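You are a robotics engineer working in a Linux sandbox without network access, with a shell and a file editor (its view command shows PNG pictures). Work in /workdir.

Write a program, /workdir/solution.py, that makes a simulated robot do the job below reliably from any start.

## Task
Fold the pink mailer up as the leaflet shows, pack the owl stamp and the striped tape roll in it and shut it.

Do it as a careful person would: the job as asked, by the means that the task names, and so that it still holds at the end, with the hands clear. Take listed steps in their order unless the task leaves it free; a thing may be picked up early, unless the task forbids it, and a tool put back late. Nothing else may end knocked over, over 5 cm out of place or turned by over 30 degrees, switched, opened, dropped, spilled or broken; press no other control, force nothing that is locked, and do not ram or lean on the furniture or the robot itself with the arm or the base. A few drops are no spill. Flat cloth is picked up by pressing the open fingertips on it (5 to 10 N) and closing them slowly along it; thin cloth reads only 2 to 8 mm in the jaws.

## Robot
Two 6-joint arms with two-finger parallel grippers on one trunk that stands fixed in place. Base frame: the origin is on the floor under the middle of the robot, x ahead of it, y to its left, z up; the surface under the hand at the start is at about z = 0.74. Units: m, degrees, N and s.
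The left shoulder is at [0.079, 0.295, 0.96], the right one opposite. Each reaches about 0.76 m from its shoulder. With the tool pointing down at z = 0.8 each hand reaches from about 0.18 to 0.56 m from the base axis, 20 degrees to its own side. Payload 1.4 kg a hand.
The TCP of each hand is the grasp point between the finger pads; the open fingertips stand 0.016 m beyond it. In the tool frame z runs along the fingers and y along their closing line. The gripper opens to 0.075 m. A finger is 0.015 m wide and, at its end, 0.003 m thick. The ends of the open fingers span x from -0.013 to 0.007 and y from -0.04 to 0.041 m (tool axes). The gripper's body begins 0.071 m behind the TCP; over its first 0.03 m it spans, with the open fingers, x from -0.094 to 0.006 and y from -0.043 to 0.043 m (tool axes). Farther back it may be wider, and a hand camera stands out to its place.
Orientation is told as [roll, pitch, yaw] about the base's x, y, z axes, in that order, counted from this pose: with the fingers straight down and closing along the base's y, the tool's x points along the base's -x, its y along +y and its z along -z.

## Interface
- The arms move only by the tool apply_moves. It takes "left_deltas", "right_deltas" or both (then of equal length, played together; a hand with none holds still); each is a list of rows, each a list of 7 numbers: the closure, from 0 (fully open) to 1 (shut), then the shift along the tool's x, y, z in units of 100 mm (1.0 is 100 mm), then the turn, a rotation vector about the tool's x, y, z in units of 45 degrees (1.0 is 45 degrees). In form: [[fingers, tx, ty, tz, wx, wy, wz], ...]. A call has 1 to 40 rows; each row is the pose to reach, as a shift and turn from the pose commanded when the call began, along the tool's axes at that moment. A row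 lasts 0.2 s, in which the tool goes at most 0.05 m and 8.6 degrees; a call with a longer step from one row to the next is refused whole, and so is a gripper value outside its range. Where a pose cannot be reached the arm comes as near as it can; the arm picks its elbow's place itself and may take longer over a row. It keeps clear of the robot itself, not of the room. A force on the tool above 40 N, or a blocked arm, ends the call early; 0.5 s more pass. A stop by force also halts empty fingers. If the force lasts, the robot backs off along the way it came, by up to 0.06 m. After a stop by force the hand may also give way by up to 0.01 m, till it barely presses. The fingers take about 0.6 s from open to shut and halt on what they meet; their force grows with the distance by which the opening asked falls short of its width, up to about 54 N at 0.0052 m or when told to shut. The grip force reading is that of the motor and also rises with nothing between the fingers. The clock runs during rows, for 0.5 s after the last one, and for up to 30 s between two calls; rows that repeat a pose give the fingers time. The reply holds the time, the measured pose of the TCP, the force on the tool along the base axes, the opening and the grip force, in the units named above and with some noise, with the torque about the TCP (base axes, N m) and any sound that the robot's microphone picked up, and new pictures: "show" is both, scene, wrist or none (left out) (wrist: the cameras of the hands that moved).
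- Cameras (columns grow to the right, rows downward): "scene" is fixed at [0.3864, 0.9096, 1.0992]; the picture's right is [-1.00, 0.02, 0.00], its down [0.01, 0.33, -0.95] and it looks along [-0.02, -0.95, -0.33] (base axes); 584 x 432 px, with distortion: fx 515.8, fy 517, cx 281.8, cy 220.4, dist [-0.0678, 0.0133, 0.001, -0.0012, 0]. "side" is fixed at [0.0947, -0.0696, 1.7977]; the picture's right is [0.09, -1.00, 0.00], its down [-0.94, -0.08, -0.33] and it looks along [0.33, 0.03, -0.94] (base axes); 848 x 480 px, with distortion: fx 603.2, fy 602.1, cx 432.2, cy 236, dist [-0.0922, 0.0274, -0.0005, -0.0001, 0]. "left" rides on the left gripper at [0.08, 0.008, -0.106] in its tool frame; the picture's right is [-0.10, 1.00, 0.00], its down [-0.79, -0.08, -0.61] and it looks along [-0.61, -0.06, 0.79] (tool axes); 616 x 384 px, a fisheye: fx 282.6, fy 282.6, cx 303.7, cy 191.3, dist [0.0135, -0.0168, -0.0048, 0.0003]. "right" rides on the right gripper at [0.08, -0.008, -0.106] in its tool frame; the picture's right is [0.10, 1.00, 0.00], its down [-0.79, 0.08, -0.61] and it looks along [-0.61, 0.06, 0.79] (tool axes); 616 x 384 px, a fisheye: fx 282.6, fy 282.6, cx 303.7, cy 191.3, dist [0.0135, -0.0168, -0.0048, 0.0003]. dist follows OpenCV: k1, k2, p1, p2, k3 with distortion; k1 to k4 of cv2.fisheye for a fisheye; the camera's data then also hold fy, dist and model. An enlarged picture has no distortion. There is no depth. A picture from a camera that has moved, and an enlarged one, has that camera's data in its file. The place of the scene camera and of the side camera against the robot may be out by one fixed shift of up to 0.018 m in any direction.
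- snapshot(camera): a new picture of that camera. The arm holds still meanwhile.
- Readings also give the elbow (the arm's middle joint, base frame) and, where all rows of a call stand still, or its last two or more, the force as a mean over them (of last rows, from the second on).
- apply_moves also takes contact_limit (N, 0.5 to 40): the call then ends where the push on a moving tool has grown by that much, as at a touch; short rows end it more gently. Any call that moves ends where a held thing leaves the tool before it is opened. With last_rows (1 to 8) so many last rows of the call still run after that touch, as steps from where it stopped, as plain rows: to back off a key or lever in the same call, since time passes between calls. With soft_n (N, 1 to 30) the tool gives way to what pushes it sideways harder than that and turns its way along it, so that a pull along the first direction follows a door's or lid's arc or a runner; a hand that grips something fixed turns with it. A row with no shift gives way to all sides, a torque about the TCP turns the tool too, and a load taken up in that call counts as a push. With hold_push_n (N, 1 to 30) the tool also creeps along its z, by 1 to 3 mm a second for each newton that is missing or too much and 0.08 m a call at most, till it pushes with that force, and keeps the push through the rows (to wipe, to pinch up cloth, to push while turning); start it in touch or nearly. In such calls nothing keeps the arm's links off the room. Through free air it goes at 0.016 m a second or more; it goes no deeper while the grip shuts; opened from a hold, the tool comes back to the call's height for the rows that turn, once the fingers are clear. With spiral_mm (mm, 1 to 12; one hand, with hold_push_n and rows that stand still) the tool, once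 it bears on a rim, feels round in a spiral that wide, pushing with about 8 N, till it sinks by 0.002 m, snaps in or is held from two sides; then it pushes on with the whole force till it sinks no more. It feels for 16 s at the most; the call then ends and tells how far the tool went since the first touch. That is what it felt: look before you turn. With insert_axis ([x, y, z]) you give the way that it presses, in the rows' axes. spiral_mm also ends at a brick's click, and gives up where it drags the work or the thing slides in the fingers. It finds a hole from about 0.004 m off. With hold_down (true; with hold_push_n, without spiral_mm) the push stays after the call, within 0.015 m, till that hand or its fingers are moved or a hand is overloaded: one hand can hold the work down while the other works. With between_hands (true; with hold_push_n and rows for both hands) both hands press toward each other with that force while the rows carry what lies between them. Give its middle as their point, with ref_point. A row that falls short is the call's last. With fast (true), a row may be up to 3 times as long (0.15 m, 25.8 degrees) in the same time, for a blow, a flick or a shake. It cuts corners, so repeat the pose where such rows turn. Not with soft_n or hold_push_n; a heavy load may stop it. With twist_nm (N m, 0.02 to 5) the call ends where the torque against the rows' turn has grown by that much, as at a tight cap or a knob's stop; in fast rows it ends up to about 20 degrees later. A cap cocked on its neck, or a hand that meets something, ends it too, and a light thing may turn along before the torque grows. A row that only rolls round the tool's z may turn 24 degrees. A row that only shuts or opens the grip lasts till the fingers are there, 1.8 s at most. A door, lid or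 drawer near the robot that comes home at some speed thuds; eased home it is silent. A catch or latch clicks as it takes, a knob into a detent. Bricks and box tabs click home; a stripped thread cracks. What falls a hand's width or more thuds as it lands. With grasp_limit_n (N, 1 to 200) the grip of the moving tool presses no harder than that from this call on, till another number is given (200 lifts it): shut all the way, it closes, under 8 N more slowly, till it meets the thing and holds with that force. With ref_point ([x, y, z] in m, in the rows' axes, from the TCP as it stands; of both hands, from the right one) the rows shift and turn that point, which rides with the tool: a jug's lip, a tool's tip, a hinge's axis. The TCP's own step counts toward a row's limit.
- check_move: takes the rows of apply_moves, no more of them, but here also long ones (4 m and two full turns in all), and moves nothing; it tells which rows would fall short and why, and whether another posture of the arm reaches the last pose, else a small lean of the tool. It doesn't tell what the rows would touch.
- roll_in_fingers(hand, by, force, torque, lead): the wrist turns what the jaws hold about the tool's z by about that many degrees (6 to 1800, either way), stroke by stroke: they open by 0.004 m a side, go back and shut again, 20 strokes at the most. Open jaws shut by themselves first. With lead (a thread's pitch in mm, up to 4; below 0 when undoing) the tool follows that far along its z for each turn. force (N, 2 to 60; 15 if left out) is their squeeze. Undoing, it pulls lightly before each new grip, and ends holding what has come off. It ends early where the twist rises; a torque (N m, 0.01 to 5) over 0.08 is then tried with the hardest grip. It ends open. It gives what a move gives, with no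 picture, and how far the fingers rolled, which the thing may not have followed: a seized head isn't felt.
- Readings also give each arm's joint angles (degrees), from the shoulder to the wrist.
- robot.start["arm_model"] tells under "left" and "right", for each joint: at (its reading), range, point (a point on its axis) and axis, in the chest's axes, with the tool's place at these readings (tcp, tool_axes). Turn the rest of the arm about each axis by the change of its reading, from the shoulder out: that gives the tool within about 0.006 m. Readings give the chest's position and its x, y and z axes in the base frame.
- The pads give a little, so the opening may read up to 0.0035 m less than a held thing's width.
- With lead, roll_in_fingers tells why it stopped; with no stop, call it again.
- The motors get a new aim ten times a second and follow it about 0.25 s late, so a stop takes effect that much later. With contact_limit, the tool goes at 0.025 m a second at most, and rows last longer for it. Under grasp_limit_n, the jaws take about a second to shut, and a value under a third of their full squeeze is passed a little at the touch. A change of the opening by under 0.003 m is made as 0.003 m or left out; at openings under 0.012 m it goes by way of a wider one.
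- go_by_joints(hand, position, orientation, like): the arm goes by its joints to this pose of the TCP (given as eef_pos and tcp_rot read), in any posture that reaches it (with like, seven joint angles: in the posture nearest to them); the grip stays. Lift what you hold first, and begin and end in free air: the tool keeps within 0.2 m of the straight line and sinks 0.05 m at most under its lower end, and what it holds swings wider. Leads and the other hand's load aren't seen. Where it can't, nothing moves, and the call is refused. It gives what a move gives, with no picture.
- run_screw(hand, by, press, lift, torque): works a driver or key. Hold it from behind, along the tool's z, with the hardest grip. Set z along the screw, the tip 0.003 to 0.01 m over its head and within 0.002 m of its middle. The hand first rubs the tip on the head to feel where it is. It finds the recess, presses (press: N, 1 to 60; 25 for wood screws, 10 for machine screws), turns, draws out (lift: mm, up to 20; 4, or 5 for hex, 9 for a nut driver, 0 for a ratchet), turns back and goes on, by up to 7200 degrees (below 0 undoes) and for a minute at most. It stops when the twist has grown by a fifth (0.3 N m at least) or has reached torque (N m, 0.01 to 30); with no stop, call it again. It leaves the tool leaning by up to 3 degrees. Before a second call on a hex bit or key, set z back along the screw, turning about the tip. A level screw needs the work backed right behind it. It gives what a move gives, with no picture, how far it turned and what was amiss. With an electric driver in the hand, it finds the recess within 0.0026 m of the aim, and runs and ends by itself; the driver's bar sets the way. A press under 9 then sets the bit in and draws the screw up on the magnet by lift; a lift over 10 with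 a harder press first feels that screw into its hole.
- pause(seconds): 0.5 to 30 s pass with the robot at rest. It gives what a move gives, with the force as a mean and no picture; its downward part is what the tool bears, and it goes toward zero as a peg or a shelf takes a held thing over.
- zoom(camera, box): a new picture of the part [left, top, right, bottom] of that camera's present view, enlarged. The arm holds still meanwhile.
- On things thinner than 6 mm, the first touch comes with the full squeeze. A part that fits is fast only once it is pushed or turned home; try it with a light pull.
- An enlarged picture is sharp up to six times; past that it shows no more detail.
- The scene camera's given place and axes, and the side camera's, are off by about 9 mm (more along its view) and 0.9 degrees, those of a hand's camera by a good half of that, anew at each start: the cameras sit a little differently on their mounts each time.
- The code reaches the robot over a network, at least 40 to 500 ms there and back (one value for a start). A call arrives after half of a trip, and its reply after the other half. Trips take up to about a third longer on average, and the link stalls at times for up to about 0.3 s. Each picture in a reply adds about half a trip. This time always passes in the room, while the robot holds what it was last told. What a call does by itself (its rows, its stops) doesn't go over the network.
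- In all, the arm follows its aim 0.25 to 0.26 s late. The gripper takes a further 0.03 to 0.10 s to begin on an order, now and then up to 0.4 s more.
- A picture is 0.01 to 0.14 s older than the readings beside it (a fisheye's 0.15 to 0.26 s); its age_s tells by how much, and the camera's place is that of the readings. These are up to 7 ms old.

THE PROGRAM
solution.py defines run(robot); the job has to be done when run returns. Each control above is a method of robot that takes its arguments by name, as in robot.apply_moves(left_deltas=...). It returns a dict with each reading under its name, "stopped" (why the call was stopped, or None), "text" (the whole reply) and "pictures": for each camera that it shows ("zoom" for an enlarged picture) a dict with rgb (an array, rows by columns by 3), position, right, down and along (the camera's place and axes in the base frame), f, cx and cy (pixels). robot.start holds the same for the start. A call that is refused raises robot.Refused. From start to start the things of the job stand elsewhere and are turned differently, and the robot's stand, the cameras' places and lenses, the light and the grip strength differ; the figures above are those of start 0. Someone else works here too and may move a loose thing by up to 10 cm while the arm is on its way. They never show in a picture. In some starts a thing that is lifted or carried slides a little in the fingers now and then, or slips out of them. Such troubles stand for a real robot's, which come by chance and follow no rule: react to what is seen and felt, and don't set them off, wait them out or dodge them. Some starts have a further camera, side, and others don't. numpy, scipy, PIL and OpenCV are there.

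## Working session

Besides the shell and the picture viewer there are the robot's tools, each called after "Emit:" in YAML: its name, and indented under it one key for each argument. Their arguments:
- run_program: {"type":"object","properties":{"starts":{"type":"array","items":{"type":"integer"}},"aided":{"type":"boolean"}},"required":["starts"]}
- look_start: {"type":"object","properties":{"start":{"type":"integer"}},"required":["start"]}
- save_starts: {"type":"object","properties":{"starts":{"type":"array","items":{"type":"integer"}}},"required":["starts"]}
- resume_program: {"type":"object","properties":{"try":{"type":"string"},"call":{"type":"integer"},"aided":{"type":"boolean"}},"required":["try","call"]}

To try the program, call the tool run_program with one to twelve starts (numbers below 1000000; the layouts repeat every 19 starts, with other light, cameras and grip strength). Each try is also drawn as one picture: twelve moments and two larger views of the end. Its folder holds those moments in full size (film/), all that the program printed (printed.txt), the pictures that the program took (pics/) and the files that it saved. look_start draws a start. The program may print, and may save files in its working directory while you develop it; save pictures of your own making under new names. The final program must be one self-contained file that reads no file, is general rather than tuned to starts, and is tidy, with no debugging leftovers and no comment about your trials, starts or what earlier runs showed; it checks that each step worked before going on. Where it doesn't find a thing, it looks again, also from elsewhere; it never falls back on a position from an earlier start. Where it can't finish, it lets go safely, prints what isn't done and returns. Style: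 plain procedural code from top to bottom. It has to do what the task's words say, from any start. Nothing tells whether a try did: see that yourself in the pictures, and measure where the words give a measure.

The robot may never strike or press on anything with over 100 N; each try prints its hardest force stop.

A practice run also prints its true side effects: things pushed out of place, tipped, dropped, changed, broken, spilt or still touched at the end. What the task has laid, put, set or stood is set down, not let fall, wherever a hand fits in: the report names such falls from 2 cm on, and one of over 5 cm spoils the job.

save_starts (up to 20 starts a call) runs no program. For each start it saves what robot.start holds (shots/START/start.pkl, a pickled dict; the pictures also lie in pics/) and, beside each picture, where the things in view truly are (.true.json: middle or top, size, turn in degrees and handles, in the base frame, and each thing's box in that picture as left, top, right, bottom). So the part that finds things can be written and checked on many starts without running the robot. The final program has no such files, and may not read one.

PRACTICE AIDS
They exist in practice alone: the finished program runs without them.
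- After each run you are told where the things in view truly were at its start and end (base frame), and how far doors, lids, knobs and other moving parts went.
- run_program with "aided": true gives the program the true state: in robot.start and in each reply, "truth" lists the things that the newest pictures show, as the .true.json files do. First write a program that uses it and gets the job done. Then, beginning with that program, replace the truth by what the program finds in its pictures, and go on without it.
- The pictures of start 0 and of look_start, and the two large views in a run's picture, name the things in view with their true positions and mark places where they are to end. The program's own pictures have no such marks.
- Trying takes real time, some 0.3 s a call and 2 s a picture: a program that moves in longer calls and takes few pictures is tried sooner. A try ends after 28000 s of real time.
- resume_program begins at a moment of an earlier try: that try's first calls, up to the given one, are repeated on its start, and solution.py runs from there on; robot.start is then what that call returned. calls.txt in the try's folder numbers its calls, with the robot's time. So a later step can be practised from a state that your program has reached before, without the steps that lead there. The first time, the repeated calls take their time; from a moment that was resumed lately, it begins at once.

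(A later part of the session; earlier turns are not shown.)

```bash
cd /workdir/dev/p; wc -l *.py; cat core.py
```

```text
   445 core.py
    79 dbg.py
    41 dry.py
    31 fake.py
   125 find.py
    13 lib.py
    35 m1.py
    60 main.py
   101 model.py
   443 ops.py
   140 pack.py
   158 place.py
    33 plans.py
    19 rep.py
     6 rs.py
   153 see.py
     9 t1.py
     6 t2.py
   148 vis.py
   138 world.py
    35 x1.py
  2218 total
import re
from copy import deepcopy
from itertools import product
from types import SimpleNamespace

import cv2
import numpy as np
from scipy.spatial import cKDTree
from scipy.spatial.distance import cdist
from scipy.spatial.transform import Rotation as Rot

HANDS = ('left', 'right')
OTHER = {'left': 'right', 'right': 'left'}
SIDE = {'left': -1, 'right': 1}
TABLE = 0.74
U, V, UP = np.eye(3)
NO_FORCE, NOTHING = np.zeros(3), np.zeros((0, 3))
S = SimpleNamespace(carrying=None, clicks=0, places={}, packed={}, locked=[], folds=())


class Trouble(Exception):
    """A step did not go as planned."""


# ---------------------------------------------------------------- geometry

def unit(v):
    return np.asarray(v, float) / np.linalg.norm(v)


def cs(deg):
    return np.cos(np.radians(deg)), np.sin(np.radians(deg))


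def rotv(v):
    return cv2.Rodrigues(np.asarray(v, float))[0]


def rot(axis, deg):
    return rotv(unit(axis) * np.radians(deg))


def logr(R):
    return Rot.from_matrix(R).as_rotvec()


def T(p, R):
    M = np.eye(4)
    M[:3, :3], M[:3, 3] = R, p
    return M


def apply(M, P):
    return np.asarray(P) @ M[:3, :3].T + M[:3, 3]


def frame(z, x):
    """Tool axes with the fingers along z and the tool's x as near to x as can be."""
    z = unit(z)
    x = unit(x - z * (np.asarray(x) @ z))
    return np.c_[x, np.cross(z, x), z]


def blend(A, B, t):
    return T(A[:3, 3] * (1 - t) + B[:3, 3] * t, A[:3, :3] @ rotv(logr(A[:3, :3].T @ B[:3, :3]) * t))


def apart(A, B):
    return np.linalg.norm(A[:3, 3] - B[:3, 3]), np.degrees(np.linalg.norm(logr(A[:3, :3].T @ B[:3, :3])))


# ---------------------------------------------------------------- the arms

JOINTS = [0, 1, 3, 4, 5, 6]
STIFFNESS = np.array([80, 80, 80, 10, 10, 10.])
HALF_OPEN = 0.0375
MOST_LAG = 0.088
TIP = np.array([0.001, 0, 0.016])
PARKED = {'left': np.array([-25, -20, 90, 80, 80, -100.]), 'right': np.array([5, -20, 90, 80, 90, -70.])}


def chain(axes, points, tool, q):
    """Tool poses, joint axes and joint points for rows of joint angles."""
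    q = np.radians(np.atleast_2d(q))
    R, p = np.tile(np.eye(3), (len(q), 1, 1)), np.zeros((len(q), 3))
    ax, pt = [], []
    for i in range(6):
        ax.append(R @ axes[i])
        pt.append(R @ points[i] + p)
        R = R @ Rot.from_rotvec(q[:, i:i + 1] * axes[i]).as_matrix()
        p = pt[-1] - R @ points[i]
    M = np.tile(np.eye(4), (len(q), 1, 1))
    M[:, :3, :3], M[:, :3, 3] = R, p
    return M @ tool, np.stack(ax, 1), np.stack(pt, 1)


def read_arms(start):
    """Both arm models, turned to all joints at zero."""
    S.arm = {}
    for h in HANDS:
        m, chest = start['arm_model'][h], np.array(start['chest position'])
        axes = np.array([unit(m['axis'][j]) for j in JOINTS])
        tool = T(m['tcp'] + chest, Rot.from_matrix(np.array(m['tool_axes']).T).as_matrix())
        M, ax, pt = chain(axes, np.array(m['point'])[JOINTS] + chest, tool, -np.array(m['at'])[JOINTS])
        S.arm[h] = SimpleNamespace(axes=ax[0], points=pt[0], tool=M[0], range=np.array(m['range'])[JOINTS])


def fk(h, q):
    a = S.arm[h]
    return chain(a.axes, a.points, a.tool, q)


def ik(h, G):
    """Elbow-up joint angles for a stack of tool poses; out of reach, the elbow comes out overstretched."""
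    a, s = S.arm[h], SIDE[h]
    P = a.points
    wrist = np.array([P[5, 0], P[0, 1], P[5, 2]])
    D = np.reshape(G, (-1, 4, 4)) @ np.linalg.inv(a.tool)
    W = D[:, :3, :3] @ wrist + D[:, :3, 3] - P[0]
    yaw = np.arctan2(W[:, 1], W[:, 0])
    M = Rot.from_rotvec(-yaw[:, None] * UP).as_matrix() @ D[:, :3, :3]
    pitch = np.arctan2(s * M[:, 0, 1], s * M[:, 2, 1])
    roll = np.arctan2(s * M[:, 1, 0], -s * M[:, 1, 2])
    upper, fore, link = [(b - c)[2] + 1j * (b - c)[0] for b, c in ((P[2], P[1]), (P[3], P[2]), (wrist, P[3]))]
    end = W[:, 2] + 1j * np.hypot(W[:, 0], W[:, 1]) - (P[1] - P[0]) @ [1j, 0, 1] - link * np.exp(1j * pitch)
    cosine = (abs(end) ** 2 - abs(upper) ** 2 - abs(fore) ** 2) / (2 * abs(upper) * abs(fore))
    elbow = np.arccos(np.clip(cosine, -1, 1)) - np.angle(fore / upper) - 2 * np.maximum(cosine - 1, 0)
    shoulder = np.angle(end / (upper + fore * np.exp(1j * elbow)))
    bend = np.angle(np.exp(1j * (pitch - shoulder - elbow)))
    return np.degrees(np.c_[s * yaw, shoulder, elbow, bend, np.arccos(np.clip(M[:, 1, 1], -1, 1)), roll])


def joints(h, reply=None):
    return np.array((reply or S.last)[h + '_joint angles'])[JOINTS]


def reading(h, reply=None):
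    r = reply or S.last
    return T(r[h + '_eef_pos'], Rot.from_euler('xyz', r[h + '_tcp_rot'], degrees=True).as_matrix() * [-1, 1, -1])


def true_pose(h, reply=None):
    """The tool's pose with the joint offsets that the cameras have found."""
    q = joints(h, reply)
    M = fk(h, [q, q + S.offset[h]])[0]
    return reading(h, reply) @ np.linalg.inv(M[0]) @ M[1]


def in_box(h, point=TIP):
    """Where a point of the tool is, in the mailer's frame."""
    return apply(np.linalg.inv(S.box) @ true_pose(h), point)


def way(place, R, grip, point=TIP, force=NO_FORCE):
    """A waypoint in the mailer's frame: the tool's point at that place, pushing with that force."""
    return SimpleNamespace(pose=T(place - R @ point, R), grip=grip, point=np.asarray(point), force=np.asarray(force, float))


def pushing(w, force):
    return SimpleNamespace(**{**vars(w), 'force': np.asarray(force, float)})


def shifted(w, by):
    return way(apply(w.pose, w.point) + by, w.pose[:3, :3], w.grip, w.point)


def grip_for(gap):
    return float(np.clip(1 - gap / (2 * HALF_OPEN), 0, 1))


def corner(R, toward, grip=1., finger=None):
    """The corner of the fingertips that leads in a direction."""
    y = HALF_OPEN * (1 - grip)
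    ys = (-y - 0.0025, y + 0.0025) if finger is None else (finger * y, finger * (y + 0.0025))
    C = np.array(list(product((-0.0046, 0.0065), ys, [0.016])))
    lead = C @ R.T @ toward
    weight = np.exp((lead - lead.max()) / 0.0004)
    return weight @ C / weight.sum()


def stacked(ways):
    return SimpleNamespace(poses=np.array([w.pose for w in ways]), points=np.array([apply(w.pose, w.point) for w in ways]),
                           forces=np.array([w.force for w in ways]), grips=np.array([w.grip for w in ways]))


def aims(h, rows, box):
    """Joint angles at stacked waypoints, and the angles to command so that the soft joints give the forces there."""
    q = ik(h, box @ rows.poses)
    _, ax, pt = fk(h, q)
    torques = np.einsum('nji,ni->nj', np.cross(ax, apply(box, rows.points)[:, None] - pt), rows.forces @ box[:3, :3].T)
    return q, q - S.offset[h] + np.degrees(torques / STIFFNESS)


# ---------------------------------------------------------------- room to move

FINGER_BALLS = np.array([(1, 1.5, 12, 4), (4, 4, -10, 5), (-16, 3, 0, 4), (-27, 5, -18, 6), (0, 8, -32, 9), (-48, 8, -34, 9),
                         (-70, 10, -46, 10), (-85, 11, -56, 10), (-4, 11, -56, 11), (-44, 11, -56, 11)]) / 1000
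BODY_BALLS = np.array([(x, y, -83, 14) for x in (-8, -44, -80) for y in (-30, 0, 30)]
                      + [(-44, 0, -115, 29), (10, 0, -120, 10), (40, 0, -120, 10), (80, 0, -115, 20)]) / 1000
BALL_RADII = np.r_[np.tile(FINGER_BALLS[:, 3], 2), BODY_BALLS[:, 3], 0.045, 0.04, 0.04, 0.038, [0.033] * 4, 0.045, 0.05, [0.042] * 4]
EVERY_BALL = np.arange(len(BALL_RADII))
PAST_TIPS, BODY, ARM = np.delete(EVERY_BALL[:33], [0, 1, 2, 10, 11, 12]), EVERY_BALL[20:33], EVERY_BALL[33:]
BEAM = np.array([[-0.1, -0.42, 0.8], [0.16, 0.42, 0.86]])
RIGHTMOST = -0.46
ROOMY = 0.02


def hand_balls(M, grip):
    """Centres of the spheres that stand for fingers, gripper and camera."""
    gap = HALF_OPEN * (1 - np.broadcast_to(grip, len(M)))[:, None, None] * V
    fingers = FINGER_BALLS[:, :3] + gap
    local = np.concatenate([fingers, fingers * [1, -1, 1], np.tile(BODY_BALLS[:, :3], (len(M), 1, 1))], 1)
    return local @ M[:, :3, :3].transpose(0, 2, 1) + M[:, None, :3, 3]


def balls(h, q, grip):
    """The hand's spheres and those of wrist, forearm and upper arm."""
    M, ax, pt = fk(h, q)
    arm = [pt[:, j] + k * ax[:, j] for j, k in ((4, -0.026), (4, 0.02), (3, -0.02), (3, 0.02))]
    forearm = pt[:, 2] - pt[:, 3]
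    arm += [pt[:, 3] + t * (0.94 * forearm + 0.23 * np.cross(ax[:, 2], forearm)) for t in np.linspace(0.2, 0.95, 5)]
    arm += [pt[:, 2] + t * (pt[:, 1] - pt[:, 2]) for t in np.linspace(0, 0.8, 5)]
    return np.concatenate([hand_balls(M, grip), np.stack(arm, 1)], 1)


def balls_now(h):
    return balls(h, np.array([joints(h) + S.offset[h], ik(h, S.command[h])[0]]), S.grip[h])


def joint_room(h, q):
    """Distance from the joints' ends, at 2 mm a degree, row by row."""
    lo, hi = S.arm[h].range.T
    return 0.002 * np.minimum(q - lo - [0, 0, 14, 0, 8, 0], hi - q - [0, 0, 0, 0, 8, 0]).min(-1)


def beam_room(B):
    out = np.maximum(BEAM[0] - B, B - BEAM[1])
    return (np.linalg.norm(np.maximum(out, 0), axis=-1) + np.minimum(out.max(-1), 0) - BALL_RADII).min(-1)


def wall_room(B):
    return (B[..., 1] - RIGHTMOST - BALL_RADII).min(-1)


def gaps(B, tree, which, floor=-np.inf):
    """Distance of some of the spheres from a cloud of points and from a floor, row by row."""
    B = B[:, which]
    return (np.minimum(B[..., 2] - floor, tree.query(B, distance_upper_bound=0.1)[0]) - BALL_RADII[which]).min(-1)


def arm_room(A, B):
    """Distance between any of some poses of one arm and any of the other's."""
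    return (cdist(A.reshape(-1, 3), B.reshape(-1, 3)) - np.tile(BALL_RADII, len(A))[:, None] - np.tile(BALL_RADII, len(B))).min()


def options(make, choices, card=NOTHING, handled=NOTHING, moved=NOTHING, hands=HANDS, most=150):
    """The ways of doing a step, in the mailer's frame, in which the hand clears the card.

    Only the fingers may touch what is handled; what is moved goes with the hand from the fourth waypoint on."""
    found, trees = [], [cKDTree(points) for points in (card, handled, moved)]
    for choice in choices:
        ways, cost = make(*choice)
        if ways:
            rows = stacked(ways)
            B = hand_balls(rows.poses, rows.grips)
            room = min(gaps(B, trees[0], PAST_TIPS, 0).min() + 0.006, gaps(B, trees[1], BODY).min(), gaps(B[:4], trees[2], PAST_TIPS).min() + 0.006)
            if room > 0:
                found.append(SimpleNamespace(ways=ways, cost=cost + max(0, 0.014 - room), make=make, choice=choice))
    found = sorted(found, key=lambda o: o.cost)[:most]
    return [SimpleNamespace(options=found, hands=hands, rows=stacked([w for o in found for w in o.ways]), card=cKDTree(np.r_[card, handled]),
                            owner=np.repeat(np.arange(len(found)), [len(o.ways) for o in found]))] if found else []


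def merit(room, cost):
    return min(room, ROOMY) + 0.15 * min(room, 0.05) - cost


def rated(groups, box, hands=HANDS):
    """The options that the arms can carry out with the mailer at this place, best first."""
    found = []
    for group, h in [(group, h) for group in groups for h in group.hands if h in hands]:
        rows, room = group.rows, np.full(len(group.options), np.inf)
        q, told = aims(h, rows, box)
        on_table = np.where(rows.forces[:, 2] < -5, apply(box, rows.points)[:, 0] - S.edge, 1)
        np.minimum.at(room, group.owner, np.min([joint_room(h, q - S.offset[h]), joint_room(h, told), on_table], 0))
        i = np.flatnonzero(room[group.owner] > 0)
        if not len(i):
            continue
        B, C = balls(h, q[i], rows.grips[i]), balls(h, told[i] + S.offset[h], rows.grips[i])
        np.minimum.at(room, group.owner[i], np.min([
            beam_room(B), beam_room(C), wall_room(B), 2 * (MOST_LAG - np.linalg.norm(B[:, 1] - C[:, 1], axis=1)),
            gaps(B, S.things, EVERY_BALL) + 0.004, gaps(apply(np.linalg.inv(box), B), group.card, ARM, 0) + 0.006], 0))
        for k in np.flatnonzero(room > 0):
            own = group.owner[i] == k
            found.append(SimpleNamespace(**vars(group.options[k]), hand=h, room=room[k], balls=B[own], told=C[own]))
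    return sorted(found, key=lambda o: -merit(o.room, o.cost))


def best(box, jobs):
    """The best way to do one of some jobs, each a pair of options for a working and (or None) a helping hand; None if there is none."""
    found, top, parked = None, -np.inf, {h: balls(h, PARKED[h], 0.) for h in HANDS}
    for workers, helpers in jobs:
        workers = rated(workers, box)[:40]
        helpers = helpers if helpers is None else rated(helpers, box, {OTHER[a.hand] for a in workers})
        for a in workers:
            idle = SimpleNamespace(room=1, cost=0, balls=parked[OTHER[a.hand]], told=parked[OTHER[a.hand]])
            for b in [idle] if helpers is None else [b for b in helpers if b.hand != a.hand][:30]:
                room, cost = min(a.room, b.room), a.cost + b.cost
                if merit(room, cost) > top:
                    room = min(room, arm_room(a.balls[::2], b.balls[-1:]), arm_room(a.told[::-2], b.told[-1:]) - 0.005)
                if room > 0 and merit(room, cost) > top:
                    top = merit(room, cost)
                    found = SimpleNamespace(worker=a, helper=b, room=room, cost=cost, merit=top)
    return found


# ---------------------------------------------------------------- moving

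def note(reply):
    if 'left_eef_pos' in reply:
        S.last = reply
    S.clicks += 'click' in reply['text']
    return reply


def play(poses, grips, **settings):
    """Sends commanded poses row by row; raises Trouble where the robot does not get through."""
    done, count = 0, len(next(iter(poses.values())))
    while done < count:
        rows, part = {}, slice(done, done + 40)
        for h in poses:
            steps = np.linalg.inv(S.command[h]) @ np.array(poses[h][part])
            rows[h + '_deltas'] = np.c_[grips[h][part], steps[:, :3, 3] * 10, np.degrees(logr(steps[:, :3, :3])) / 45].tolist()
        reply = note(S.robot.apply_moves(**rows, **settings))
        short = reply['stopped'] or re.search(r'out of reach.*', reply['text'])
        row = re.search(r'row (\d+)', reply['stopped'] or '')
        done = min(count, done + (int(row[1]) if row else 40))
        for h in poses:
            S.command[h], S.grip[h] = poses[h][done - 1], grips[h][done - 1]
        if short:
            wanted, S.command = S.command, {h: reading(h) for h in HANDS}
            if S.carrying or 'left the tool' not in str(short):
                raise Trouble('a move was cut short: %s' % (reply['stopped'] or short[0]))
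            steps = np.linspace(0, 1, 5)[1:]
            play({h: [blend(S.command[h], wanted[h], t) for t in steps] for h in HANDS}, {h: [S.grip[h]] * len(steps) for h in HANDS})


def follow(step=0.02, turn=6., rest=0, limit=None, **ways):
    """Moves one or both hands through waypoints, together; step and turn are the most per row."""
    ways = {h: w if isinstance(w, list) else [w] for h, w in ways.items()}
    goals, poses, grips = {}, {}, {}
    for h, W in ways.items():
        q, told = aims(h, stacked(W), S.box)
        goals[h] = S.box @ np.array([w.pose for w in W]) @ np.linalg.inv(fk(h, q)[0]) @ fk(h, told + S.trim[h])[0]
        poses[h], grips[h] = [S.command[h]], [S.grip[h]]
    for k in range(max(map(len, ways.values()))):
        ends = {h: min(k, len(ways[h]) - 1) for h in ways}
        n = max(1, int(np.ceil(np.divide([apart(poses[h][-1], goals[h][ends[h]]) for h in ways], [step, turn]).max())))
        for h, j in ends.items():
            begin = poses[h][-1]
            poses[h] += [blend(begin, goals[h][j], (i + 1) / n) for i in range(n)]
            grips[h] += list(np.linspace(grips[h][-1], ways[h][j].grip, n + 1)[1:])
    play({h: p[1:] + p[-1:] * rest for h, p in poses.items()}, {h: g[1:] + g[-1:] * rest for h, g in grips.items()},
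         **({} if limit is None else {'grasp_limit_n': limit}))


def retrim(h, w, gain=1., most=3.):
    """Takes what the joints fall short of a waypoint into the next commands; gives the miss of its point."""
    short = aims(h, stacked([w]), S.box)[0][0] - ik(h, true_pose(h))[0]
    S.trim[h] = np.clip(S.trim[h] + gain * short, -most, most)
    return np.linalg.norm(in_box(h, w.point) - apply(w.pose, w.point))


def settle(h, w, within=0.001):
    """Brings a hand to a waypoint in free air, against the joints' friction."""
    for _ in range(4):
        follow(rest=1, **{h: w})
        if np.linalg.norm(in_box(h, w.point) - apply(w.pose, w.point)) < within:
            return
        retrim(h, w)


def track(h, ways, step=0.005):
    """Follows waypoints one by one, making up for what the hand falls short of each."""
    for w in ways:
        follow(step, 4, **{h: w})
        line('t %s' % np.round(apply(w.pose, w.point) * 1000), h, w.point)  #D
        if retrim(h, w, 0.7, np.array([2.5, 2.5, 2.5, 7, 7, 7])) > 0.016:
            raise Trouble('the %s hand is held up' % h)


def joint_line(h, a, b):
    return np.linspace(a, b, 2 + int(max(np.abs(a - b).max() / 4, *np.divide(apart(*fk(h, [a, b])[0]), [0.015, 5]))))[1:]


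def free_route(h, begin, end, grips):
    """The shortest roomy way between two postures; it may be tight only near its ends, and only if they are."""
    card, other = cKDTree(apply(S.box, card_points(PANELS))), balls_now(OTHER[h])
    load = 0.035 * (S.carrying == h)

    def rooms(q):
        found = []
        for grip in grips:
            B = balls(h, q + S.offset[h], grip)
            things = [np.minimum(gaps(B, tree, EVERY_BALL, TABLE), tree.query(B[:, [0, 10]].mean(1))[0] - load) for tree in (card, S.things)]
            found.append(np.c_[things[0], things[1], beam_room(B), wall_room(B), [arm_room(b[None], other) for b in B]])
        return np.min(found, 0), B[:, 0]

    (first, last), tips = rooms(np.array([begin, end]))

    def roomy(q, gain):
        room, tip = rooms(q)
        near = [at - 0.003 + gain * np.linalg.norm(tip - there, axis=1)[:, None] for at, there in zip((first, last), tips)]
        return (room >= np.minimum(ROOMY, np.minimum(*near))).all()

    dice, (lo, hi), centre = np.random.default_rng(0), S.arm[h].range.T, (begin + end) / 2
    middle = np.clip(centre + dice.normal(size=(400, 6)) * [20, 25, 20, 20, 20, 20] * dice.uniform(0.1, 1.2, (400, 1)), lo + 12, hi - 12)
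    routes = [[begin, m, end] for m in [centre, *middle]]
    routes += [r for r in ([begin, begin + m - centre, end + m - centre, end] for m in middle) if joint_room(h, np.array(r[1:3])).min() > 0.01]
    routes.sort(key=lambda r: np.linalg.norm(np.diff(r, axis=0) * [2, 2, 2, 1, 1, 0.5], axis=1).sum())
    for gain, route in product((0.15, 0), routes):
        if roomy(np.array(route[1:-1]), gain):
            path = np.concatenate([joint_line(h, a, b) for a, b in zip(route, route[1:])])
            if roomy(path, gain):
                return path
    raise Trouble('no free way for the %s hand' % h)


def travel(h, goal, grip=None):
    """Takes a hand through free air to a waypoint, or to joint angles with a grip."""
    S.trim[h] = np.zeros(6)
    end, grip = (aims(h, stacked([goal]), S.box)[1][0], goal.grip) if grip is None else (goal, grip)
    poses, M = [S.command[h]], fk(h, free_route(h, ik(h, S.command[h])[0], end, {grip, S.grip[h]}))[0]
    for here, ahead in zip(M, [*M[1:], None]):
        while (np.divide(apart(poses[-1], here), [0.045, 8.]) > 1).any():
            poses.append(blend(poses[-1], here, 0.9 / np.divide(apart(poses[-1], here), [0.045, 8.]).max()))
        if ahead is None or (np.divide(apart(poses[-1], ahead), [0.04, 8.]) > 1).any():
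            poses.append(here)
    poses = poses[1:] + poses[-1:]
    play({h: poses}, {h: [grip] * len(poses)})


def park(h):
    if apart(S.command[h], fk(h, PARKED[h])[0][0])[0] > 0.01:
        travel(h, PARKED[h], S.grip[h] if S.carrying == h else 0.)
```

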